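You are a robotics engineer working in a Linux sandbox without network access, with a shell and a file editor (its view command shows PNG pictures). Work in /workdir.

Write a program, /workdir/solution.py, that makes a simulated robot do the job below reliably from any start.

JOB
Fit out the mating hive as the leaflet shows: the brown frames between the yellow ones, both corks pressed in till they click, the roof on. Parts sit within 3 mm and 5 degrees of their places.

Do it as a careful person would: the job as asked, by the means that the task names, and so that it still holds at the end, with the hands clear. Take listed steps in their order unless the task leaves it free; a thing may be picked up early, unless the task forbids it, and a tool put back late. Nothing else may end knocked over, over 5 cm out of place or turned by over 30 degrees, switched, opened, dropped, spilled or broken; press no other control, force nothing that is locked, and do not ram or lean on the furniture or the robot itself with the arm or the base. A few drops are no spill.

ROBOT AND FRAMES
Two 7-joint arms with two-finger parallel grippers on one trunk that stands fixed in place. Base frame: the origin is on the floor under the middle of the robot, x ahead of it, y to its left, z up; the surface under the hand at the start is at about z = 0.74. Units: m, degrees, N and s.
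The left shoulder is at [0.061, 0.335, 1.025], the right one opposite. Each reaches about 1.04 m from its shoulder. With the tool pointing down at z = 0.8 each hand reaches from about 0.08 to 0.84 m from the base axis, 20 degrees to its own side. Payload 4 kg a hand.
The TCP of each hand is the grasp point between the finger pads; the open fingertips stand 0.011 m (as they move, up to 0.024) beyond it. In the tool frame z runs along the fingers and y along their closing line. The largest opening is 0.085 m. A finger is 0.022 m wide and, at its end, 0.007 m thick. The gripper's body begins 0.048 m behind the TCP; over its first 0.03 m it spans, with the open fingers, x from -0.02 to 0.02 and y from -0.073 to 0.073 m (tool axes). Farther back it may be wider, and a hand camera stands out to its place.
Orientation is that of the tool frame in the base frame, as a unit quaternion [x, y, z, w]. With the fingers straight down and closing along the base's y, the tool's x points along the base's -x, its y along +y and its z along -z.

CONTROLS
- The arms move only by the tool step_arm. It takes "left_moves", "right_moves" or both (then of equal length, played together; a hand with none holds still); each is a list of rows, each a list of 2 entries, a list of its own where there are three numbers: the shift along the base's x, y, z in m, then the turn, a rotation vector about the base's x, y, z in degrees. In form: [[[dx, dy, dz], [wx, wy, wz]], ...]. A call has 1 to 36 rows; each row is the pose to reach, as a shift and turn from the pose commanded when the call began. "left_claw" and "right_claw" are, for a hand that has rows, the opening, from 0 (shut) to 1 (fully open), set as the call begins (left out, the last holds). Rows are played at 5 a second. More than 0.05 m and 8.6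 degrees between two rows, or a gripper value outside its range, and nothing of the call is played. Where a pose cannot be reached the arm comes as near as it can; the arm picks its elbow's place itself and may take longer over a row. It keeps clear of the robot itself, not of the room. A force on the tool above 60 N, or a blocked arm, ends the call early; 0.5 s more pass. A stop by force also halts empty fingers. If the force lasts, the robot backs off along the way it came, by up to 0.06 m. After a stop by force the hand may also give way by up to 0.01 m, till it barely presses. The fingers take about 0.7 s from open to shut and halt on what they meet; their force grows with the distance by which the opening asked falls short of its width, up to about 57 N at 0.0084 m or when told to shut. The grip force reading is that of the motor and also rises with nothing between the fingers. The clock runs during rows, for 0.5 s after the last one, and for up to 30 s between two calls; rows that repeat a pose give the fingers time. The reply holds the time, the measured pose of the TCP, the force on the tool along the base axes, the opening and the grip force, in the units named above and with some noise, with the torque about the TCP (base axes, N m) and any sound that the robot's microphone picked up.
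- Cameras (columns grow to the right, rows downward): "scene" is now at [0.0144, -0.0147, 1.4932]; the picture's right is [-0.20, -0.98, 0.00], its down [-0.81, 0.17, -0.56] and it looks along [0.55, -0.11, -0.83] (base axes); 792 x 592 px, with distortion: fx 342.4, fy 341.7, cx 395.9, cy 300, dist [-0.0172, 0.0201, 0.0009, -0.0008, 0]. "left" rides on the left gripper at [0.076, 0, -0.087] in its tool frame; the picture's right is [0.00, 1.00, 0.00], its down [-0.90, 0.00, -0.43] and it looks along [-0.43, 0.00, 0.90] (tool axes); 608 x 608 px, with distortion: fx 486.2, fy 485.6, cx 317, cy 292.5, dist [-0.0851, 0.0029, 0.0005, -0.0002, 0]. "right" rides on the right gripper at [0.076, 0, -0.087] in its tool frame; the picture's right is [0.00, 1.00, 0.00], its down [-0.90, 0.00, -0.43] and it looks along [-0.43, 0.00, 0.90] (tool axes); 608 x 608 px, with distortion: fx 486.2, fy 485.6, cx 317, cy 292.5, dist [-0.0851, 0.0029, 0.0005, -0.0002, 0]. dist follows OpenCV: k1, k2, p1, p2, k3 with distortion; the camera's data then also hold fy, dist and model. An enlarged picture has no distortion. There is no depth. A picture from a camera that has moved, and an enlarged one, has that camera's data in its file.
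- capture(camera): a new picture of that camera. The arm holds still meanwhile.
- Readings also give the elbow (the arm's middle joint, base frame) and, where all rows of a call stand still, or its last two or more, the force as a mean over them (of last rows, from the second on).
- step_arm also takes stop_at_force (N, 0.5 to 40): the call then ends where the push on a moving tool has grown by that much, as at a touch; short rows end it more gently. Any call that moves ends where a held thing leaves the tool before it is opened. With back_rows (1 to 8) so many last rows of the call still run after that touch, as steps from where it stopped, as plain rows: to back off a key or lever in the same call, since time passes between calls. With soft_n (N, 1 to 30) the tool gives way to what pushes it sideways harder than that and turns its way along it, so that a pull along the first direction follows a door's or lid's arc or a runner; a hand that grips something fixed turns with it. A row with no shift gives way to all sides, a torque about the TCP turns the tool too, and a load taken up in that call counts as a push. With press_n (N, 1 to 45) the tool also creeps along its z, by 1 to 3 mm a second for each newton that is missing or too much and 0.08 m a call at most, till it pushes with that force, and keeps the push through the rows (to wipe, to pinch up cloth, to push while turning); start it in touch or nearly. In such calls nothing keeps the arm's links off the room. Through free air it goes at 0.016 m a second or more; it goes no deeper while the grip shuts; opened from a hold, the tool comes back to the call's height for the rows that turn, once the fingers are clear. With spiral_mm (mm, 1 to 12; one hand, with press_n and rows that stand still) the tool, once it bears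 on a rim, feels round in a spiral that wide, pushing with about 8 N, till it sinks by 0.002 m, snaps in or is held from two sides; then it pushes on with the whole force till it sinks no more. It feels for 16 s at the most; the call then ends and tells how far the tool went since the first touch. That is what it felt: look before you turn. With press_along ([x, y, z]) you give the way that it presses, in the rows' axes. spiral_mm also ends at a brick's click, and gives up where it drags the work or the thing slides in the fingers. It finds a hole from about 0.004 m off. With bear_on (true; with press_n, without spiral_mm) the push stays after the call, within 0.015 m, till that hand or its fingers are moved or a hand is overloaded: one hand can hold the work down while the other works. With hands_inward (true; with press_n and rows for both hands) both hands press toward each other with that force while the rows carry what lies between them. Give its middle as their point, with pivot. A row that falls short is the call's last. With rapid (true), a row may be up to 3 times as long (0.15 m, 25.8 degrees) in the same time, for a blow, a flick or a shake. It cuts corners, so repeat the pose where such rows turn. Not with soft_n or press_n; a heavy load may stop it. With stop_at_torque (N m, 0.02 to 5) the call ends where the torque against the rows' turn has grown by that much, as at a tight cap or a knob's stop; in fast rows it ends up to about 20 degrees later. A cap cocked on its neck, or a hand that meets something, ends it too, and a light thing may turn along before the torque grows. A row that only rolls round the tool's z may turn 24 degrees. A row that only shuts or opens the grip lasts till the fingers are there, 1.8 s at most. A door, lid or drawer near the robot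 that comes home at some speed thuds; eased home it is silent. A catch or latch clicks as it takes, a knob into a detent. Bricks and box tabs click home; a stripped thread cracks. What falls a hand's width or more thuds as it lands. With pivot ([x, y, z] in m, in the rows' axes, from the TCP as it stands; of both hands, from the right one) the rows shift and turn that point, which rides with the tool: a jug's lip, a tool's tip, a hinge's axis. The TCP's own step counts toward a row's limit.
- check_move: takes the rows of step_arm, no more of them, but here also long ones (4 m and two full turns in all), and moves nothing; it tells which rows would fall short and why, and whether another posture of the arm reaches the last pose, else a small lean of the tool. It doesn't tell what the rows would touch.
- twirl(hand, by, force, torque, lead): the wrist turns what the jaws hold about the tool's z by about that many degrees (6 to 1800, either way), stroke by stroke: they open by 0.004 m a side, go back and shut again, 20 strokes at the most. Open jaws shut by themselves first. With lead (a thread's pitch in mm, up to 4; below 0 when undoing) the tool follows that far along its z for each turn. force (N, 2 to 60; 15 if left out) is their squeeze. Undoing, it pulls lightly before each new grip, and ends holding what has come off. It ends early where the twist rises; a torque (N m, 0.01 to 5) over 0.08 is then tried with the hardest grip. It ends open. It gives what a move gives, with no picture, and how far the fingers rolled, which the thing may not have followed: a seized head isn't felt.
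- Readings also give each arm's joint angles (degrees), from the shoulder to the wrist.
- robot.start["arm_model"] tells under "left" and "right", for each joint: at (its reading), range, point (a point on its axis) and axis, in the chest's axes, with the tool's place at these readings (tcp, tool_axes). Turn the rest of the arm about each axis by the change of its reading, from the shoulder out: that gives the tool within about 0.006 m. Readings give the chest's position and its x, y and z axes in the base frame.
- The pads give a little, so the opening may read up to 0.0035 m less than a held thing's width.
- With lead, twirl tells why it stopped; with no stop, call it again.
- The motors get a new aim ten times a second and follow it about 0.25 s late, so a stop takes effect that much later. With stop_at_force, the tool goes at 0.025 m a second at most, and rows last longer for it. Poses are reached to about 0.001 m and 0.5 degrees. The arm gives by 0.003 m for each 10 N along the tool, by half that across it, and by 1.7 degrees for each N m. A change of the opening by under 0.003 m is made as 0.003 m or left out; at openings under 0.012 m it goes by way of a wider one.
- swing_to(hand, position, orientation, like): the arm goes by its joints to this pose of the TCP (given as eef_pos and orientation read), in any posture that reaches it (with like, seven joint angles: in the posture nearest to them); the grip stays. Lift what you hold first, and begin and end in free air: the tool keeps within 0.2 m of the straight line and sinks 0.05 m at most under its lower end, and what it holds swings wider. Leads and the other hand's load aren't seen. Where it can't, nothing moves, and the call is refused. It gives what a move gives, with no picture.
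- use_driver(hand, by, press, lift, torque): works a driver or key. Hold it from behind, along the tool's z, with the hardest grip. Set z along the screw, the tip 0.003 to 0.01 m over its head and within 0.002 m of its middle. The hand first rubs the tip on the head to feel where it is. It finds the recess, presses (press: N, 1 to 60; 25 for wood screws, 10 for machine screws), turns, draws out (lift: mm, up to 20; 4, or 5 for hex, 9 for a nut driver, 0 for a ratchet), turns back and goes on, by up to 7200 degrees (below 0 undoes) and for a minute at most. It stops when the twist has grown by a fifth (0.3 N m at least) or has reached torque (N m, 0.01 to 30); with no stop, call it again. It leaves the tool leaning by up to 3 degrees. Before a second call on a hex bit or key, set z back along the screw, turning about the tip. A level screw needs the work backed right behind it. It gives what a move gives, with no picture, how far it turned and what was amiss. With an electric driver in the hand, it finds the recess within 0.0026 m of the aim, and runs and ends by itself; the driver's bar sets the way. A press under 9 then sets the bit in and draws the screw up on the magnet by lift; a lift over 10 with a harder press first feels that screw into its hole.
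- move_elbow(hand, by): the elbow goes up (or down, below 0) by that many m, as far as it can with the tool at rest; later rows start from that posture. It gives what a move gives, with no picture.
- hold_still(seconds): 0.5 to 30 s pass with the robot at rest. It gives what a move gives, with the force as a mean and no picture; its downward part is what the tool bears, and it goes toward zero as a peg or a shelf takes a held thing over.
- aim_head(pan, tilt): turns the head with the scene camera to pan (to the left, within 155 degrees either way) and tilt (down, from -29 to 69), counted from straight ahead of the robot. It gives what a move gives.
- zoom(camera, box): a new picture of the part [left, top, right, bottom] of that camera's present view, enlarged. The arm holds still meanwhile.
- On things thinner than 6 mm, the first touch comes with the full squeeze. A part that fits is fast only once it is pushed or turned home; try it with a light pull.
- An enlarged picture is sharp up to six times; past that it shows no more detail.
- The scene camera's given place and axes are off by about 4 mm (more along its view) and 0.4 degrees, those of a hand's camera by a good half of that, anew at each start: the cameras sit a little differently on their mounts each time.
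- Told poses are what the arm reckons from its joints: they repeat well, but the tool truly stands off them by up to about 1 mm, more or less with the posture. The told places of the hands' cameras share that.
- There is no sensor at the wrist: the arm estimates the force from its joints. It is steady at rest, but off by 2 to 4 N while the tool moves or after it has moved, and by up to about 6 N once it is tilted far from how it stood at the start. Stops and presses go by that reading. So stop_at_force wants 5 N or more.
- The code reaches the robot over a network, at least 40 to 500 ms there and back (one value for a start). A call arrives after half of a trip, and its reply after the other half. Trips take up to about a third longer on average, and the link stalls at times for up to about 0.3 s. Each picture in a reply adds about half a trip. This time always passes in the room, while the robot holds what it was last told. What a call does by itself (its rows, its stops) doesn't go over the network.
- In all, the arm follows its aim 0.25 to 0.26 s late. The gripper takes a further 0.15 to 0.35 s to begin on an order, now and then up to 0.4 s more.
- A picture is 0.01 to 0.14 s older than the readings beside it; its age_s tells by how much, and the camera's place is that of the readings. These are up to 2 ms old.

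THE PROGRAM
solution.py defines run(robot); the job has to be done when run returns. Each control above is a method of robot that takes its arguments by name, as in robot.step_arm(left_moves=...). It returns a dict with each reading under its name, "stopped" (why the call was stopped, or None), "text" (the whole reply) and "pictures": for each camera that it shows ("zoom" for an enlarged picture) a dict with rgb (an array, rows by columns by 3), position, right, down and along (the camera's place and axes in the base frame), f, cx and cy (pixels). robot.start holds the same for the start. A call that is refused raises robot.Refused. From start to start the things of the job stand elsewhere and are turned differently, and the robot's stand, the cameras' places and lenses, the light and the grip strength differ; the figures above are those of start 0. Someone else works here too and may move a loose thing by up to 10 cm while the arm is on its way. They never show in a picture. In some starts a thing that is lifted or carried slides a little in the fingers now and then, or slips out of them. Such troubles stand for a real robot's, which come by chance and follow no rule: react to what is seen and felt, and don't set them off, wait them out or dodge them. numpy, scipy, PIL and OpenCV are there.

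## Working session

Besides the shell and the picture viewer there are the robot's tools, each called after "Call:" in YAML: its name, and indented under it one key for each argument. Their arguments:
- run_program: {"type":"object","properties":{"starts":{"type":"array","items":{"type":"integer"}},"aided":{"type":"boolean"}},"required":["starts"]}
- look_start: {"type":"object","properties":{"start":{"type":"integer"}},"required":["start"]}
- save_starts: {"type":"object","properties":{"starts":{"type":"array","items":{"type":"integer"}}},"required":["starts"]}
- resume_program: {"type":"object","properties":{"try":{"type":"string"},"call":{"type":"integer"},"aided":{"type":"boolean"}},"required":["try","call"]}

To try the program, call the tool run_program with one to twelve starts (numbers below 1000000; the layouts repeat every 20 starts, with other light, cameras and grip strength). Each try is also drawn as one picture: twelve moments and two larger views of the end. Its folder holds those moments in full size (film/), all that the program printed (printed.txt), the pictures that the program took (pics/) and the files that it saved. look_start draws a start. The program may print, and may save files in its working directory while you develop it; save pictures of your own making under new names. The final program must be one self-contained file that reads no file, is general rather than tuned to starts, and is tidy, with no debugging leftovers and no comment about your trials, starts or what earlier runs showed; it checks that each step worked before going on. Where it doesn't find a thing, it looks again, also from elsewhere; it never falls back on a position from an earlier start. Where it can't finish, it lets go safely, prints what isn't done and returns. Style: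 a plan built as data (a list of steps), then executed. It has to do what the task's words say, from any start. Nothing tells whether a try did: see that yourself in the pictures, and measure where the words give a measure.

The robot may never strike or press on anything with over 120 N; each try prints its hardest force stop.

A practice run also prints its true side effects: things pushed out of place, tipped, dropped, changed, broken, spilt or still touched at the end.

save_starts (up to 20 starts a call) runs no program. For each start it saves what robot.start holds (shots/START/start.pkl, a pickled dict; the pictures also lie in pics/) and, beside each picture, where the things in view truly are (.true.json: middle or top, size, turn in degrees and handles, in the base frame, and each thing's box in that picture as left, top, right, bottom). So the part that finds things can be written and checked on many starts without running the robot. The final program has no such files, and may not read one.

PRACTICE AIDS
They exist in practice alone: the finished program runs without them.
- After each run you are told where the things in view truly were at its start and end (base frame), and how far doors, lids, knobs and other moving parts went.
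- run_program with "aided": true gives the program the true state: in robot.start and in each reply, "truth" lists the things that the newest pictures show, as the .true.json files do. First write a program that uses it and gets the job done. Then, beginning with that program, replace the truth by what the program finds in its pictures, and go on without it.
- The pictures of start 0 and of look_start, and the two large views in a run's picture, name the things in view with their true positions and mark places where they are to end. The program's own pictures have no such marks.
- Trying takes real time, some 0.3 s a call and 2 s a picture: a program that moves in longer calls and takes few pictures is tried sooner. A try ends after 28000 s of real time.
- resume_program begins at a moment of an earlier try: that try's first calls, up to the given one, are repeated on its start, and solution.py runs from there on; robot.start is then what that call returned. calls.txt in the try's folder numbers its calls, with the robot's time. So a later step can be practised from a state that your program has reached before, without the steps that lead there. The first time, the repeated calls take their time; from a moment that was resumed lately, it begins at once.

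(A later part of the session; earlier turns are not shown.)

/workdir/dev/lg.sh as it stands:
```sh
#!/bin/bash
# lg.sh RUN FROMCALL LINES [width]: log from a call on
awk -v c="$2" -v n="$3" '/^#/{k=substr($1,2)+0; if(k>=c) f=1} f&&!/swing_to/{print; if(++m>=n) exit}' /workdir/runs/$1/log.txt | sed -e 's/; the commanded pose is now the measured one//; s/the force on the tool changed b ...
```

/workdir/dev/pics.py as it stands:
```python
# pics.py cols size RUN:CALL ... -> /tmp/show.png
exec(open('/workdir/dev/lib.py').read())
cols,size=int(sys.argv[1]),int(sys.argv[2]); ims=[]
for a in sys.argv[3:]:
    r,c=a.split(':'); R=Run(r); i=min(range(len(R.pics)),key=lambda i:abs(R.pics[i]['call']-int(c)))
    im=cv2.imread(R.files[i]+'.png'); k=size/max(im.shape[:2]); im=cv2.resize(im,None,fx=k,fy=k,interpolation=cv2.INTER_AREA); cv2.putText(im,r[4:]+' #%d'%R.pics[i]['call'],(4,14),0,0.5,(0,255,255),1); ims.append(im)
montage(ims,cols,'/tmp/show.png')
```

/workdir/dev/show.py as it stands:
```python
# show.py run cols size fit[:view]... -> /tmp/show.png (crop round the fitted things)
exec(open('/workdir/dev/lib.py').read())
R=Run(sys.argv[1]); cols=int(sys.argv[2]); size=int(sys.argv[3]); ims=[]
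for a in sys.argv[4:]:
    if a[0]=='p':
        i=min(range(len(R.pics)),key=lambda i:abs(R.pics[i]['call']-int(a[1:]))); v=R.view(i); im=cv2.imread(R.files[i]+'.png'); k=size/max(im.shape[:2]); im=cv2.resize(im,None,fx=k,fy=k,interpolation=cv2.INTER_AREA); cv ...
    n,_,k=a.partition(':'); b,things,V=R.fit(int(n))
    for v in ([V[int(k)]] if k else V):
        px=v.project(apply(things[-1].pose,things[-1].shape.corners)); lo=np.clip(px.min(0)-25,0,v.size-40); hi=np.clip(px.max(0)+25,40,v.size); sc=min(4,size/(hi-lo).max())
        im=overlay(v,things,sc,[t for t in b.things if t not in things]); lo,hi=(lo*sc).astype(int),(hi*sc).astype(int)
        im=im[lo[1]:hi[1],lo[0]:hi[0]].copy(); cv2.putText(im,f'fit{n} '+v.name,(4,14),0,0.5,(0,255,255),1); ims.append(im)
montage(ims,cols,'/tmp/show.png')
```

```bash
cd /workdir; dev/lg.sh 019_start6 117 19 170; grep -h "> take\|claw=0.11" runs/019_start0/log.txt | tail -6 | cut -c1-120; echo; dev/lg.sh 019_start3 113 80 150 | grep -v "^#" | head -48
python3 dev/show.py 019_start6 4 330 $(dev/lg.sh 019_start6 125 8 | awk '/^   fit/{print substr($1,4)}') 2>&1 | tail -3; cp /tmp/show.png /tmp/s1.png; python3 dev/pics.py 4 330 019_start3:112 019_start3:129 019_start3:166 019_start3:204 | tail -3; python3 -c "
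import cv2,numpy as np
a,b=cv2.imread('/tmp/s1.png'),cv2.imread('/tmp/show.png'); w=max(a.shape[1],b.shape[1]); cv2.imwrite('/tmp/show.png',np.vstack([np.pad(x,((0,0),(0,w-x.shape[1]),(0,0))) for x in (a,b)]))"
```

```text
#119 t293 L n17 d(-284.7,474.7,185.4)  at(280,550,1120) err(-0.3,0.4,0.4) 0.4deg F(1,0,-1) gap85.1 j(-18,-1,28,94,0,87,25)
#123 t298 R n1 d(0.0,0.0,0.0) claw=0.25 at(280,-550,1120) err(0.2,0.2,-0.1) 0.2deg F(-1,0,-1) gap20.7
#124 t303 R n20 d(255.1,653.7,-158.8)  at(535,104,962) err(0.4,0.5,0.5) 0.4deg F(-1,-1,0) gap20.7 j(24,44,-33,65,19,63,-77)
   fit57 tol1.5 queen grid 0.71 mv0.4/0.4 e(0.7,-0.2,0.3)/-0.2
#127 t312 R n36 d(-0.1,-0.0,-124.2) force=8.0 at(535,104,837) err(0.7,-0.3,0.0) 0.5deg F(-1,0,0) gap20.7 j(24,51,-29,76,23,45,-80)
#128 t313 R n1 d(-0.1,0.1,-1.5) force=8.0 at(535,103,836) err(0.5,-0.5,-0.1) 0.5deg F(-1,0,0) gap20.7
   fit58 tol1.5 queen grid 0.76 mv0.5/1.3 e(0.8,-0.7,0.1)/2.4
#131 t318 R n17 d(3.2,4.6,-23.4) force=8.0 at(538,108,812) err(0.0,-0.0,-0.0) 0.2deg F(-0,-0,0) gap20.7
#132 t320 R n1 d(0.0,0.0,0.0) claw=0.11 at(538,109,812) err(0.4,0.2,0.4) 0.2deg F(-2,0,1) gap9.7
#133 t321 R n1 d(0.0,0.0,0.0) claw=0.25 at(538,108,812) err(0.2,0.0,0.1) 0.2deg F(-3,-0,-0) gap21.7
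#134 t322 R n3 d(-2.3,-6.1,24.1)  at(536,102,837) err(0.3,-0.3,0.3) 0.2deg F(-2,-1,0) gap21.7
PRINT queen grid: the fingers did not close on it
#135 t324 R n6 d(0.0,0.0,81.2)  at(536,102,918) err(0.0,-0.1,0.0) 0.2deg F(-0,-1,0) gap21.7
===== queen grid cpu 79
  > take queen grid right cost 6.7 (0, -35, 104) tilt 15 strain 3.0 crowd 0.4 drop 0 swivel 0
#136 t329 R n21 d(-255.7,-652.3,202.4)  at(279,-550,1120) err(-0.8,-0.4,-0.3) 0.2deg F(-1,-1,-1) gap21.7 j(-56,-0,-10,93,-0,87,26)
#140 t333 R n1 d(0.0,0.0,0.0) claw=0.25 at(280,-550,1120) err(0.0,0.0,-0.1) 0.0deg F(-1,-1,-0) gap21.7
#141 t338 R n20 d(256.1,652.3,-156.7)  at(536,102,963) err(0.5,0.1,-0.0) 0.4deg F(-1,-1,0) gap21.7 j(23,45,-34,64,18,64,-76)
   fit59 tol1.5 queen grid 0.72 mv0.5/2.0 e(1.0,-0.6,0.5)/-0.4
  > take queen grid right cost 8.2 (0, -35, 104) tilt 11 strain 4.5 crowd 0.0 drop 0 swivel 0
#233 t608 R n1 d(0.0,0.0,0.0) claw=0.11 at(476,94,809) err(0.2,0.6,0.9) 0.1deg F(-0,0,3) gap7.9 STOP stopped in row 1 (r
  > take queen grid left cost 8.7 (0, -35, 104) tilt 11 strain 5.3 crowd 0.0 drop 0 swivel 0
#250 t648 L n1 d(0.0,0.0,0.0) claw=0.11 at(478,94,809) err(0.0,0.8,1.1) 0.2deg F(-1,2,3) gap7.9
  > take queen grid right cost 9.0 (0, -35, 104) tilt 12 strain 5.2 crowd 0.0 drop 0 swivel 0
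#267 t688 R n1 d(0.0,0.0,0.0) claw=0.11 at(478,92,809) err(0.1,-0.2,-0.1) 0.3deg F(-1,-2,1) gap9.9

   fit44 tol1.5 hive 0.69 mv0.5/0.1 e(0.0,-0.1,0.1)/-0.0
   fit45 tol1.5 gate rest 0.55 mv0.5/0.1 e(-0.9,-0.6,-0.1)/0.3
   fit46 tol4 gate rest 0.55 mv0.5/0.1 e(-0.9,-0.6,-0.1)/0.3
   fit47 tol1.5 first cork 0.41 mv3.4/0.0 e(-1.0,0.1,0.0)
   fit48 tol4 first cork 0.41 mv3.4/0.0 e(-1.0,0.1,0.0)
   fit49 tol1.5 second cork 0.59 mv0.1/0.1 e(0.1,-1.7,-0.0)
   search50 on_table queen grid 0.62 (299,-19,743) yaw -77 up(-1.00,-0.00,0.02) e(-0.1,-2.8,-10.5)/0.1 2.5s
   search50 on_table queen grid 0.63 (299,-19,743) yaw -77 up(-1.00,-0.00,0.02) e(-0.1,-2.8,-10.6)/-0.0 2.4s
   search51 on_table queen grid 0.56 (298,-19,744) yaw -78 up(-1.00,-0.00,0.02) e(-0.6,-2.8,-10.2)/-1.0 3.5s
===== queen grid cpu 46
  > take queen grid left cost 6.6 (0, -35, 104) tilt 11 strain 2.5 crowd 0.7 drop 0 swivel 0
   fit52 tol1.5 queen grid 0.49 mv2.0/1.5 e(-1.8,-1.3,-11.1)/3.0
   fit53 tol4 queen grid 0.49 mv3.5/2.2 e(-2.4,0.1,-11.2)/0.6
   search54 on_table queen grid 0.45 (296,-15,743) yaw -81 up(-1.00,-0.00,0.02) e(-3.4,0.9,-10.9)/-4.4 0.4s
   fit55 tol1.5 queen grid 0.00 mv0.3/0.1 e(-2.4,0.1,-10.9)/-1.8
   fit56 tol4 queen grid 0.00 mv0.3/0.1 e(-2.4,0.1,-10.9)/-1.8
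PRINT queen grid: the queen grid is not where it was
===== queen grid cpu 48
   change 1822 marks (294,-22,741) (-8,578,740) (129,426,740)
   fit58 tol1.5 hive 0.70 mv0.2/0.0 e(-0.1,-0.2,0.1)/-0.0
   fit59 tol1.5 gate rest 0.55 mv0.2/0.0 e(-0.9,-0.4,-0.1)/0.3
   fit60 tol1.5 first cork 0.42 mv0.1/0.0 e(-1.1,-0.1,0.0)
   fit61 tol4 first cork 0.42 mv0.1/0.0 e(-1.1,-0.0,0.0)
   fit62 tol1.5 second cork 0.60 mv0.2/0.0 e(0.1,-1.9,0.0)
   search63 on_table queen grid 0.64 (299,-19,744) yaw -76 up(-1.00,0.00,0.02) e(0.4,-2.9,-10.3)/1.5 2.5s
   search63 on_table queen grid 0.63 (299,-19,744) yaw -77 up(-1.00,-0.00,0.02) e(-0.1,-3.0,-10.5)/0.2 2.4s
   search64 on_table queen grid 0.48 (302,-18,743) yaw -75 up(-1.00,0.00,0.02) e(2.9,-2.1,-10.6)/1.6 3.4s
   search64 at queen grid 0.81 (299,-18,754) yaw -72 up(-0.97,0.02,0.23) e(-0.3,-1.7,-0.0)/5.0 0.1s
   search64 anyhow queen grid 0.81 (299,-18,754) yaw 108 up(0.97,-0.02,0.23) e(-0.3,-1.7,-0.0)/5.0 30.8s
===== queen grid cpu 89
  > take queen grid right cost 6.4 (0, -35, 104) tilt 1 strain 3.1 crowd 0.0 drop 0 swivel 0
   fit65 tol1.5 queen grid 0.72 mv0.3/0.9 e(-0.4,-1.4,0.1)/2.4
   fit66 tol1.5 queen grid 0.73 mv1.9/1.0 e(-0.5,-0.5,1.7)/-0.9
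PRINT queen grid: the fingers did not close on it
===== queen grid cpu 89
  > take queen grid left cost 6.3 (0, 35, 104) tilt 0 strain 2.5 crowd 0.6 drop 0 swivel 0
   fit67 tol1.5 queen grid 0.30 mv5.4/6.6 e(2.8,-15.6,7.7)/33.5
   fit68 tol4 queen grid 0.45 mv6.5/13.9 e(2.2,-12.4,8.9)/84.1
PRINT queen grid: it lies elsewhere than was thought
===== queen grid cpu 90
  > take queen grid left cost 6.7 (0, -35, 104) tilt 13 strain 3.2 crowd 0.0 drop 0 swivel 0
   fit69 tol1.5 queen grid 0.51 mv2.4/4.6 e(3.8,-13.0,7.2)/-58.5
   fit70 tol4 queen grid 0.56 mv6.0/11.8 e(4.8,-12.8,14.2)/-17.1
PRINT queen grid: it lies elsewhere than was thought
===== queen grid cpu 90
  > slide first cork left cost 6.4 (0, 0, 16) tilt 0 strain 0.0 crowd 0.0 drop 0 swivel 0
   fit71 tol1.5 first cork 0.05 mv2.3/0.0 e(1.9,-6.0,-4.0)
   fit72 tol4 first cork 0.06 mv2.4/0.0 e(2.3,-5.8,-4.0)
```

View /tmp/show.png

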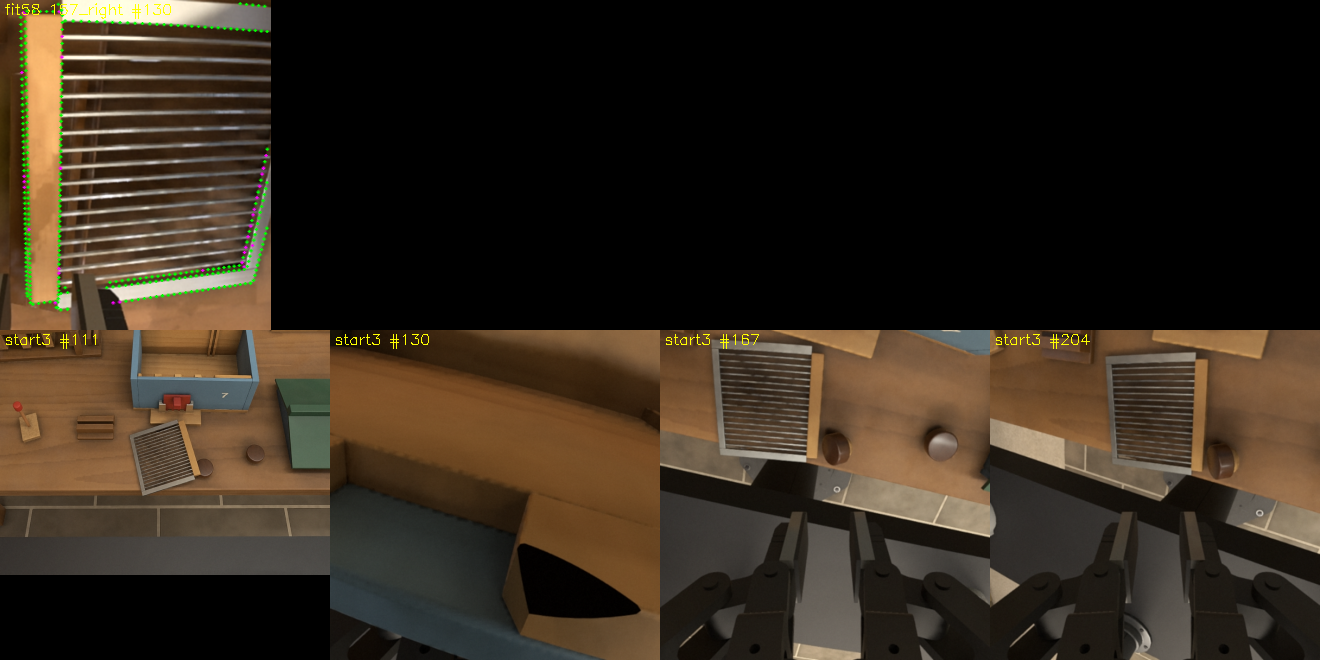

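```bash
cd /workdir && ls && wc -l src/*.py dev/*.py && cat build.sh && ls runs | tail -20
```

```text
build.sh
dev
geo
pics
runs
shots
solution.py
src
start0
survey
   192 src/10_geometry.py
   317 src/20_models.py
   292 src/30_vision.py
   214 src/35_search.py
   205 src/40_arm.py
   190 src/50_world.py
   321 src/55_route.py
   221 src/58_bench.py
   326 src/60_handling.py
   108 src/70_plan.py
    50 dev/dataset.py
    79 dev/dims.py
    31 dev/drop.py
     8 dev/ed.py
    34 dev/explib.py
   118 dev/harness.py
    68 dev/lib.py
    33 dev/m_hive.py
    20 dev/m_hive2.py
    43 dev/m_parts.py
    36 dev/m_parts2.py
    51 dev/m_parts3.py
    11 dev/mont.py
     9 dev/name_pics.py
     7 dev/pics.py
    12 dev/show.py
    27 dev/survey_run.py
     9 dev/t_change.py
    32 dev/t_drag.py
    21 dev/t_evid.py
    22 dev/t_fallen.py
    26 dev/t_find.py
     8 dev/t_find_show.py
    12 dev/t_map.py
    27 dev/t_plan.py
    15 dev/t_rank.py
    20 dev/t_search.py
    18 dev/tints.py
  3233 total
#!/bin/bash
# build.sh [extra files]: dev build with harness;  build.sh final: the plain program
cd /workdir
if [ "$1" = final ]; then cat src/*.py > solution.py; else cat src/*.py dev/harness.py "$@" > solution.py; fi
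python3 -c "import ast;ast.parse(open('solution.py').read())" && wc -l solution.py
012_start5
012_start7
012_start8
013_start1
013_start11
013_start12
013_start3
014_start13
014_start15
015_start0
015_start3
015_start6
016_start0
016_start3
016_start6
017_start3
018_start3
019_start0
019_start3
019_start6
```

```bash
cd /workdir && cat src/10_geometry.py src/20_models.py
```

```text
"""Fit out the mating hive as its leaflet shows.

Every thing is a small model of convex solids.  Things are found by matching these models to the
cameras' pictures, grasps are chosen by reach and clearance, and the plan at the end of this file is
carried out step by step, each step being checked by eye before the next one begins.
"""
import itertools
from collections import Counter
from contextlib import suppress
from dataclasses import dataclass, field
from functools import cached_property, lru_cache

import cv2
import numpy as np
from scipy.spatial import ConvexHull
from scipy.spatial.transform import Rotation

MM = 0.001
TABLE = 0.74
UP = np.array([0.0, 0.0, 1.0])


# ---------------------------------------------------------------------------------------------
# Poses (4 x 4 matrices; lengths in m, angles in degrees)
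# ---------------------------------------------------------------------------------------------

def pose(position=(0, 0, 0), rotation=None):
    T = np.eye(4)
    T[:3, 3] = position
    if rotation is not None:
        T[:3, :3] = rotation
    return T


def shift(x=0.0, y=0.0, z=0.0):
    return pose((x, y, z))


def turn(axis, degrees):
    return pose(rotation=Rotation.from_euler(axis, degrees, degrees=True).as_matrix())


def inverse(T):
    return pose(-T[:3, :3].T @ T[:3, 3], T[:3, :3].T)


def apply(T, points):
    return np.asarray(points) @ T[:3, :3].T + T[:3, 3]


def twist(T):
    """Shift and rotation vector (radians) of a pose, as six numbers."""
    return np.r_[T[:3, 3], Rotation.from_matrix(T[:3, :3]).as_rotvec()]


def untwist(six):
    return pose(six[:3], Rotation.from_rotvec(six[3:]).as_matrix())


def adjoint(T):
    """The matrix that turns a twist in a pose's own frame into the same twist in the outer frame."""
    carry = np.zeros((6, 6))
    carry[:3, :3] = carry[3:, 3:] = T[:3, :3]
    carry[:3, 3:] = np.cross(T[:3, 3], T[:3, :3].T).T
    return carry


def apart(A, B):
    """Distance and angle between two poses."""
    six = twist(inverse(A) @ B)
    return np.linalg.norm(six[:3]), np.degrees(np.linalg.norm(six[3:]))


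def heading(vector):
    return np.degrees(np.arctan2(vector[1], vector[0]))


def wrap(degrees):
    return (degrees + 180.0) % 360.0 - 180.0


def unit(v):
    v = np.asarray(v, float)
    return v / np.maximum(np.linalg.norm(v, axis=-1, keepdims=True), 1e-12)


# ---------------------------------------------------------------------------------------------
# Solids and shapes
# ---------------------------------------------------------------------------------------------

class Solid:
    """A convex piece of one paint, given by its corners in mm; its edges may be rounded."""

    def __init__(self, corners, paint, rounded=0.0):
        self.corners = np.array(corners, float) * MM
        self.paint = paint
        self.rounded = rounded * MM
        equations = ConvexHull(self.corners).equations
        self.planes = equations[np.sort(np.unique(equations.round(6) + 0.0, axis=0, return_index=True)[1])]
        on = np.abs(self.corners @ self.planes[:, :3].T + self.planes[:, 3]) < 1e-7
        self.edges = []
        for a, b in itertools.combinations(range(len(self.planes)), 2):
            ends = self.corners[on[:, a] & on[:, b]]
            if len(ends) == 2:
                self.edges.append([ends[0], ends[1], self.planes[a, :3], self.planes[b, :3]])

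    def unpainted_at(self, T):
        return Solid(apply(T, self.corners) / MM, "any", self.rounded / MM)


def box(x, y, z, paint, rounded=0.0):
    return Solid(list(itertools.product(x, y, z)), paint, rounded)


def prism(axis, span, outline, paint, rounded=0.0):
    """An outline in the two other axes, drawn out along one axis."""
    return Solid([np.insert(np.array(p, float), "xyz".index(axis), s) for p in outline for s in span], paint, rounded)


def barrel(rings, paint, at=(0, 0), rounded=0.0, sides=24):
    """An upright round piece through rings of (radius, height)."""
    angles = np.arange(sides) * 2 * np.pi / sides
    return Solid([(at[0] + r * np.cos(a), at[1] + r * np.sin(a), z) for r, z in rings for a in angles], paint, rounded)


class Shape:
    """The solids of one thing, in its own frame."""

    def __init__(self, solids, grain=8.0):
        self.solids, self.grain = solids, grain * MM
        self.edges = np.array([edge for s in solids for edge in s.edges])
        self.rounded = np.array([s.rounded for s in solids for _ in s.edges])
        self.corners = np.vstack([s.corners for s in solids])
        self.low, self.high = self.corners.min(0), self.corners.max(0)
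        self.middle = (self.low + self.high) / 2
        self.radius = np.linalg.norm(self.corners - self.middle, axis=1).max()

    @cached_property
    def skeleton(self):
        """Points along all edges, no more than the grain apart, and the middle of each solid."""
        points = np.vstack([np.linspace(a, b, int(np.linalg.norm(b - a) / self.grain) + 2) for a, b, _, _ in self.edges]
                           + [s.corners.mean(0) for s in self.solids])
        return points[np.unique((points / (2 * MM)).round(), axis=0, return_index=True)[1]]

    @cached_property
    def steady_sides(self):
        """The directions that may point down when the shape rests on a level top, the steadiest first."""
        centre = np.average([s.corners.mean(0) for s in self.solids], 0, [ConvexHull(s.corners).volume for s in self.solids])
        faces = ConvexHull(self.corners).equations
        heights = -(faces[:, :3] @ centre + faces[:, 3])
        feet = centre + heights[:, None] * faces[:, :3]
        steady = (feet @ faces[:, :3].T + faces[:, 3]).max(1) < 0.02 * MM
        return faces[steady, :3][np.argsort(heights[steady])]

    @cached_property
    def hull(self):
        """Planes that enclose the whole shape."""
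        normals = unit([n for n in itertools.product((-1, 0, 1), repeat=3) if any(n)])
        normals = np.vstack([normals, self.solids[0].planes[:, :3]]) if len(self.solids) == 1 else normals
        return np.c_[normals, -(self.corners @ normals.T).max(0)]

    def hull_distance(self, points):
        return (points @ self.hull[:, :3].T + self.hull[:, 3]).max(1)

    def distance(self, points):
        """A lower bound of each point's distance from the shape; below zero inside it."""
        return np.min([(points @ s.planes[:, :3].T + s.planes[:, 3]).max(1) for s in self.solids], axis=0)


def clearance(bodies, obstacles, fine=True):
    """The least room between two lists of (shape, pose), up to 30 mm; by their hulls unless fine."""
    least = 30 * MM
    for (shape, T), (other, U) in itertools.product(bodies, obstacles):
        if np.linalg.norm(apply(T, shape.middle) - apply(U, other.middle)) > shape.radius + other.radius + least:
            continue
        for a, b, relative in ((shape, other, inverse(U) @ T), (other, shape, inverse(T) @ U)):
            points = apply(relative, a.skeleton)
            rough = b.hull_distance(points)
            if rough.min() < least:
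                least = min(least, b.distance(points[rough < least]).min() if fine or b is shape else rough.min())
    return least


def lowest(bodies):
    return min(apply(T, shape.corners)[:, 2].min() for shape, T in bodies)


def lying(shape, down):
    """The pose of a shape that rests on the plane z = 0 with one side down, its middle over the origin."""
    rotation = pose(rotation=Rotation.align_vectors([-UP], [down])[0].as_matrix())
    middle = apply(rotation, shape.middle)
    return shift(-middle[0], -middle[1], -lowest([(shape, rotation)])) @ rotation


# ---------------------------------------------------------------------------------------------
# The things (sizes in mm; origin at the middle of the underside, z up as the thing is fitted)
# ---------------------------------------------------------------------------------------------

# Each paint's tint when dull and when vivid, and how far a picture may stray from that.
PAINT_TABLE = {
    "any": ((0.0, 0.0), (0.1, 0.1), 99.0),
    "metal": ((0.0, 0.0), (0.1, 0.1), 99.0),
    "wood": ((0.18, -0.22), (0.5, -0.78), 0.17),
    "blue": ((0.05, -0.15), (-0.25, 0.22), 0.15),
    "green": ((-0.22, -0.5), (-0.45, -0.95), 0.18),
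    "moss": ((-0.04, -0.15), (-0.3, -0.36), 0.12),
    "red": ((0.65, -0.1), (1.3, -0.45), 0.22),
    "yellow": ((0.2, -0.95), (0.4, -1.45), 0.18),
    "brown": ((0.2, -0.12), (0.6, -0.55), 0.18),
    "paper": ((0.02, -0.02), (0.15, -0.2), 0.12),
}
TABLE_TINT = np.array([0.35, -0.42])
PAINTS = list(PAINT_TABLE)
PAINT_TINTS = np.array([row[:2] for row in PAINT_TABLE.values()])
PAINT_SPREAD = np.array([row[2] for row in PAINT_TABLE.values()])

BOTH = (-1, 1)
HIVE_NOTCHES = (-84, -48, -12, 24)
HOLDER_NOTCHES = (-90, -40, 10, 60)
GRID_IN_HOLDER = shift(103 * MM, 0, 12 * MM) @ turn("y", -1.3)


def castellation(notches, first, last):
    """The teeth between the notches in which frames hang, along both long sides."""
    starts, ends = [first] + [x + 11 for x in notches], [x - 11 for x in notches] + [last]
    return [prism("y", (k * 60, k * 66), [(a, 112), (b, 112), (b, 120), (b - 2 * (b != last), 124),
                                          (a + 2 * (a != first), 124), (a, 120)], "wood")
            for k in BOTH for a, b in zip(starts, ends)]


def hive_shape():
    """The entrance is in the wall toward -y, the feeder's end is toward +x."""
    solids = [box((-114.5, 114.5), (-72, 72), (0, 12), "wood", 0.3), box((-80, 20), (-104, -72), (0, 12), "wood", 1.0),
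              box((-49, -11), (-72.2, -72), (12, 21.7), "any")]
    for k in BOTH:
        post = [(-30 + k * x, z) for x, z in ((25.8, 12), (33, 12), (33, 47.6), (27.8, 47.6), (25.8, 43.5))]
        solids += [box((k * 102.6, k * 114.5), (-72, 72), (12, 124), "blue", 0.5),
                   box((-102.6, 102.6), (k * 66, k * 72), (12, 124), "blue", 0.5),
                   box((-102.6, 102.6), (k * 60, k * 66), (12, 112), "wood"),
                   box((-30 + k * 20, -30 + k * 33), (-79.8, -77.7), (12, 43.5), "metal", 0.3),
                   prism("y", (-77.7, -72), post, "metal")]
        solids += [box((47 + j * 2.7, 47 + j * 7.7), (k * 55, k * 60), (12, 112), "wood") for j in BOTH]
    return Shape(solids + castellation(HIVE_NOTCHES, -102.6, 102.6))


def holder_shape():
    solids = [box((-120, 120), (-72, 72), (0, 12), "wood", 1.0)]
    for k in BOTH:
        solids += [box((-120, 80), (k * 66, k * 72), (112, 124), "wood", 0.5),
                   box((-120, 80), (k * 60, k * 72), (96, 112), "wood", 0.5),
                   box((-120, -106), (k * 60, k * 72), (12, 96), "wood", 0.5),
                   box((66, 80), (k * 60, k * 72), (12, 96), "wood", 0.5),
                   box((103 + k * 3, 103 + k * 12), (-44, 44), (12, 40), "wood", 0.7)]
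    return Shape(solids + castellation(HOLDER_NOTCHES, -120, 80))


def frame_shape(paint, comb):
    return Shape([box((-10, 10), (-65, 65), (92, 102), "wood", 0.7), box((-6, 6), (-20, 20), (102, 102.2), paint),
                  box((-9, 9), (-53, 53), (0, 6), "wood", 0.5), box((-comb, comb), (-47, 47), (6, 92), paint)]
                 + [box((-9, 9), (k * 47, k * 53), (6, 92), "wood", 0.5) for k in BOTH])


def grid_shape():
    return Shape([box((-4, 4), (-53, 53), (98, 110), "wood", 0.7), box((-2, 2), (-50.5, 50.5), (0, 6), "metal", 0.3)]
                 + [box((-2, 2), (k * 50.5, k * 59), (0, 98), "metal", 0.3) for k in BOTH])


def gate_shape():
    """The back, which slides on the hive's wall, is at y = 0."""
    return Shape([box((-25, 25), (-4, 0), (8, 62), "red"), box((-7, 7), (-22, -4), (44, 61.8), "red", 1.5)]
                 + [box((k * a, k * b), (-4, 0), (0, 8), "red") for k in BOTH for a, b in ((4, 8), (16, 25))])


def feeder_shape():
    solids = [box((-19.4, 19.4), (-55.5, 55.5), (0, 3), "green")]
    for k in BOTH:
        solids += [prism("z", (0, 100), [(k * 19.4, -58), (k * 19.4, 58), (k * 22, 55), (k * 22, -55)], "green", 0.5),
                   box((-19.4, 19.4), (k * 55.5, k * 58), (0, 100), "green", 0.5),
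                   box((-19.4, 19.4), (k * 28.2, k * 32.1), (3, 100), "green", 0.3)]
    return Shape(solids)


def float_shape():
    return Shape([box((-17, 17), (-26, 26), (0, 11), "wood", 1.0), barrel([(3, 11), (3, 87)], "any", sides=16),
                  barrel([(7, 87), (7, 102)], "red", rounded=1.0, sides=16)])


def board_shape():
    return Shape([box((-114.5, 114.5), (-72, 72), (0, 8), "wood"), box((-40, 40), (-7, 7), (8, 24), "wood", 1.5)]
                 + [barrel([(12.6, 8), (12.6, 8.1)], "any", at=(k * 79, 0)) for k in BOTH])


def cork_shape():
    return Shape([barrel([(16.5, 8), (16.5, 22)], "brown", rounded=1.0),
                  barrel([(9.7, 0), (12.4, 3.4), (12.4, 8)], "wood")])


def roof_shape():
    solids = [box((-132.5, 132.5), (-8, 8), (62, 83), "moss", 1.5)]
    for k in BOTH:
        solids += [box((k * 116.5, k * 124.5), (-82, 82), (0, 28), "blue", 0.5),
                   box((-116.5, 116.5), (k * 74, k * 82), (0, 28), "blue", 0.5),
                   prism("x", (k * 116.5, k * 124.5), [(-82, 28), (82, 28), (0, 62)], "blue"),
                   prism("x", (-132.5, 132.5), [(0, 68.4), (0, 63), (k * 91.5, 27), (k * 92, 32.3)], "moss", 0.3)]
    return Shape(solids)


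def rest_shape():
    return Shape([box((-35, 35), (-25, 25), (0, 8), "wood", 1.0)]
                 + [box((-35, 35), (k * 2.8, k * 14), (8, 26), "wood", 0.7) for k in BOTH])


def leaflet_shape():
    return Shape([prism("x", (-210, 210), [(-96, 2), (-93, 0), (41, 263), (38, 265)], "paper")])


def fingertip(gap):
    """How far the fingertips stand beyond the TCP at an opening."""
    return np.sqrt((57.5 * MM) ** 2 - (gap / 2 - 5.5 * MM) ** 2) - 33.5 * MM


@lru_cache(maxsize=None)
def gripper_shapes(gap_mm):
    """The fingers and the rest of a hand, in the tool's frame."""
    tip, half = fingertip(gap_mm * MM) / MM, gap_mm / 2
    fingers = []
    body = [box((-19, 19), (-39, 39), (-105, -62), "any"), box((-19, 19), (-22, 22), (-62, -47), "any"),
            barrel([(39, -102), (39, -150), (47, -330)], "any", sides=10), box((-54, -30), (-19, 19), (-121, -84), "any"),
            prism("y", (-14, 14), [(61, -97), (88, -85), (98, -107), (72, -120)], "any"),
            box((30, 70), (-8, 8), (-127, -104), "any"), box((30, 80), (-46, 46), (-172, -142), "any")]
    for k in BOTH:
        pad = [(half, tip), (half + 7, tip), (half + 9, tip - 10), (half + 11, tip - 38), (half, tip - 38)]
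        links = [(half, tip - 38), (half + 12, tip - 38), (half + 33, tip - 46), (62 + gap_mm / 6, -72 - gap_mm / 6),
                 (56 + gap_mm / 6, -82 - gap_mm / 6), (10, -88), (5, -78)]
        fingers += [prism("x", (-11, 11), [(k * y, z) for y, z in pad], "any"),
                    prism("x", (-14, 14), [(k * y, z) for y, z in links], "any")]
    return Shape(fingers, grain=4.0), Shape(body)


def gripper(tool, gap_mm):
    return [(shape, tool) for shape in gripper_shapes(round(gap_mm))]


@lru_cache(maxsize=None)
def link_shape(length):
    return Shape([barrel([(52, -50), (52, length / MM + 50)], "any", sides=8)])


@dataclass(frozen=True)
class Hold:
    """A way to pinch a thing: where, across what (mm), and from which side the fingers come.

    The fingertips reach `bite` beyond the point and stand `play` wider before and after.  The hand may
    swing about the closing line by each of `tilts` (the first is best), and about the upright by `spins`.
    It may also come askew by `swivels`, and the thing then turns most of the way as the fingers shut.
    They are told to go `squeeze` short of the width; with no squeeze, their tips only bear on the thing.
    """
    point: tuple
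    across: tuple
    width: float
    bite: float
    play: float
    tilts: tuple
    spins: tuple = (0,)
    swivels: tuple = (0,)
    toward: tuple = (0, 0, -1)
    cost: float = 0.0
    tilt_cost: float = 1.0
    squeeze: float = np.inf

    def grasps(self):
        for spin, flip, tilt in itertools.product(self.spins, BOTH, self.tilts):
            y, z = flip * apply(turn("z", spin), self.across), unit(self.toward)
            pinch = pose(np.array(self.point) * MM, np.column_stack([np.cross(y, z), y, z])) @ turn("y", tilt)
            tool = pinch @ shift(z=self.bite * MM - fingertip(self.width * MM))
            yield Grasp(self, pinch, tool, self.cost + self.tilt_cost * ((tilt - self.tilts[0]) / 35) ** 2)


@dataclass(eq=False)
class Grasp:
    """One way to take a hold: the pose of the pinch and of the tool in the thing's frame."""
    hold: Hold
    pinch: np.ndarray
    tool: np.ndarray
    cost: float

    def askew(self, degrees):
        """A turn of the hand about the pinch, in the thing's frame."""
        point = self.pinch[:3, 3]
        return pose(point, Rotation.from_rotvec(np.radians(degrees) * unit(self.hold.toward)).as_matrix()) @ pose(-point)

    def clears(self, shape):
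        """Whether the open hand can come in along its fingers without touching the thing."""
        hands = [gripper(self.tool @ shift(z=-back * MM), self.hold.width + self.hold.play) for back in (0, 12, 25)]
        return all(clearance([body], [(shape, np.eye(4))]) > room * MM for hand in hands for body, room in zip(hand, (1, 4)))


@dataclass(eq=False)
class Kind:
    """A sort of thing: its shape, the turn after which it looks the same, and how it is held.

    The spare holds serve when it has fallen over or lies in a tight spot, and by the drags it can be drawn over
    the table.  `down` is the side on which it is laid out.
    """
    shape: Shape
    symmetry: int
    holds: tuple = ()
    spare_holds: tuple = ()
    drags: tuple = ()
    stands: bool = True
    down: tuple = (0, 0, -1)
    headings: tuple = None

    @cached_property
    def turns(self):
        return [turn("z", angle) for angle in range(0, 360, self.symmetry or 20)]

    @cached_property
    def grasps(self):
        return [grasp for hold in self.holds for grasp in hold.grasps() if grasp.clears(self.shape)]

    @cached_property
    def all_grasps(self):
        return self.grasps + [grasp for hold in self.spare_holds for grasp in hold.grasps() if grasp.clears(self.shape)]

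    def resting_on(self, sides):
        """The poses with each of the sides down, without those that look the same."""
        kept = []
        for side in sides:
            if all(apply(alike, side) @ other < np.cos(np.radians(11)) for alike in self.turns for other in kept):
                kept.append(side)
        return [lying(self.shape, side) for side in kept]

    @cached_property
    def lies(self):
        """The ways in which it can rest on the table, the usual one first."""
        return self.resting_on([unit(self.down), *self.shape.steady_sides])

    @cached_property
    def attitudes(self):
        """All ways in which it can lean, some 15 degrees apart."""
        heights, angles = np.linspace(-1, 1, 600), np.arange(600) * np.pi * (3 - np.sqrt(5))
        radii = np.sqrt(1 - heights ** 2)
        return self.resting_on([*self.shape.steady_sides, *np.c_[radii * np.cos(angles), radii * np.sin(angles), heights]])


def tilts(best, most, step=10):
    return (best,) + tuple(t for t in range(-most, most + 1, step) if t != best)


def across(axis, width, bite, *points, play=12, step=15, spins=(0,), cost=1.0):
    """Holds across one of a thing's axes, to be taken from whichever side leaves the hand room."""
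    return tuple(Hold(point, tuple(np.eye(3)["xyz".index(axis)]), width, bite, play, tuple(range(0, 360, step)), spins,
                      toward=(-1, 0, 0) if axis == "z" else (0, 0, -1), cost=1.0 + cost, tilt_cost=0.0) for point in points)


def drags(point, toward, width, *lines):
    """Holds in which the fingertips, set apart along one of the lines, bear on a face."""
    return tuple(Hold(point, line, width, -2 - 11 * np.sin(np.radians(tilt)), 0, (tilt, -tilt), toward=toward,
                      cost=tilt / 15, tilt_cost=0.0, squeeze=0) for line in lines for tilt in (0, 15, 30))


FRAME_DRAGS = drags((10, 0, 51), (-1, 0, 0), 84, (0, 0, 1))
FRAME_HOLDS = (Hold((0, 0, 97), (1, 0, 0), 20, 6, 10, tilts(0, 40)),
               Hold((0, 0, 99), (1, 0, 0), 20, 4, 10, tilts(0, 40), cost=0.5))
FRAME_SPARES = (across("x", 20, 6, (0, 0, 97), (0, 52, 97)) + across("x", 20, 4, (0, 0, 99), play=5, cost=2.0)
                + across("x", 18, 7, (0, 48, 50), (0, 45, 8), (0, 0, 4))
                + across("z", 10, 6, (0, 65.5, 97), cost=1.5) + across("z", 10, 4, (0, 68.5, 97), cost=2.5)
                + across("y", 6, -3, (0, 50, 50), step=90) + across("z", 6, -3, (0, 0, 3), step=90))

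HIVE = Kind(hive_shape(), 360,
            tuple(Hold((x, k * 66, 118), (0, 1, 0), 12, bite, 12, tilts(0, 20), cost=cost)
                  for k in BOTH for x, bite, cost in ((0, 16, 0.0), (-30, 16, 0.2), (80, 4, 2.0)))
            + tuple(Hold((k * 108.5, 0, 118), (1, 0, 0), 12, bite, 12, tilts(0, 20), cost=cost)
                    for k in BOTH for bite, cost in ((16, 0.5), (4, 2.0))))
HOLDER = Kind(holder_shape(), 360, tuple(Hold((x, k * 66, 112), (0, 1, 0), 12, 10, 12, tilts(0, 20), cost=abs(x) / 80)
                                         for k in BOTH for x in (-65, -15, 35)))
BROWN_FRAME = Kind(frame_shape("brown", 8.5), 180, FRAME_HOLDS, FRAME_SPARES, FRAME_DRAGS, stands=False)
YELLOW_FRAME = Kind(frame_shape("yellow", 1.4), 180, FRAME_HOLDS, FRAME_SPARES, FRAME_DRAGS, stands=False)
GRID = Kind(grid_shape(), 180, (Hold((0, 0, 104), (1, 0, 0), 8, 10, 14, tilts(-10, 50)),),
            across("x", 8, 6, (0, 0, 104), (0, 42, 104)) + across("x", 4, 8, (0, 54, 50), (0, 50, 8), (0, 0, 4))
            + tuple(Hold((0, y, 104), (-0.208, 0, 0.978), 12, 0, 9, (0,), toward=(-0.978, 0, -0.208), cost=5.0, squeeze=2.7)
                    for y in (35, -35)),
            drags((2, 0, 55), (-1, 0, 0), 50, (0, 0, 1), (0, 1, 0)), stands=False)
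GATE = Kind(gate_shape(), 360,
            (Hold((0, -18, 53), (1, 0, 0), 14, 6, 12, tilts(-10, 50)),)
            + tuple(Hold((0, -2, z), (1, 0, 0), 50, bite, play, tilts(0, 40, 8), swivels=(0, 12, -12, 24, -24),
                         toward=(0, -0.92, -0.39), cost=cost)
                    for z, bite, play, cost in ((44, 7, 14, 0.0), (30, 6, 10, 0.5), (53, 5, 10, 0.6))),
            across("x", 14, 5, (0, -15, 53), (0, -18, 53)) + across("x", 50, 5, (0, -2, 14), (0, -2, 33), (0, -2, 53), cost=1.5)
            + across("y", 4, 8, (0, -2, 14), (17, -2, 28), (-17, -2, 28)) + across("z", 18, 5, (0, -16, 53), cost=1.5),
            stands=False, down=(0, -0.922, -0.388))
FEEDER = Kind(feeder_shape(), 180, (Hold((0, 30.1, 92), (0, 1, 0), 4, 8, 10, tilts(0, 16, 8)),),
              across("y", 4, 3, (0, 30.1, 93), (0, 56.7, 93), step=10)
              + across("y", 4, 1, *[(-9, y, 94) for y in (30.1, -30.1, 56.7, -56.7)], step=10, cost=1.5)
              + across("x", 44, 8, (0, 0, 88), (0, 0, 12), (0, 42, 50), (0, 42, 86), (0, 42, 14)),
              drags((22, 0, 50), (-1, 0, 0), 54, (0, 0, 1), (0, 1, 0)))
FLOAT = Kind(float_shape(), 180, (Hold((0, 0, 94.5), (1, 0, 0), 14, 7, 14, tilts(-10, 40), tuple(range(0, 180, 30))),),
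             across("x", 14, 3.5, (0, 0, 94.5), spins=(0, 45, 90, 135)) + across("x", 6, 4, (0, 0, 50), spins=(0, 90), cost=1.5)
             + across("x", 34, 5, (0, 15, 5.5)) + across("y", 52, 5, (7, 0, 5.5)))
BOARD = Kind(board_shape(), 180, (Hold((0, 0, 19), (0, 1, 0), 14, 4, 16, tilts(0, 40)),),
             across("y", 14, 2, (0, 0, 19), (30, 0, 19)) + across("z", 8, 10, (0, 60, 4), (102, 40, 4), (102, -40, 4), cost=2.0))
CORK = Kind(cork_shape(), 0, (Hold((0, 0, 16), (1, 0, 0), 33, 3.5, 14, tilts(0, 20)),),
            across("x", 33, 4, (0, 0, 15), spins=(0, 90)) + across("z", 22, 6, (0, 0, 11), step=90, cost=1.5))
ROOF = Kind(roof_shape(), 180, (Hold((0, 0, 76), (0, 1, 0), 16, 5, 16, tilts(0, 30)),),
            across("y", 16, 3, (0, 0, 76), (50, 0, 76)) + across("y", 8, 6, (0, 78, 6), cost=2.0)
            + across("x", 8, 6, (120.5, 0, 6), cost=3.0))
REST = Kind(rest_shape(), 180)
LEAFLET = Kind(leaflet_shape(), 360, headings=(-125, -55))
```

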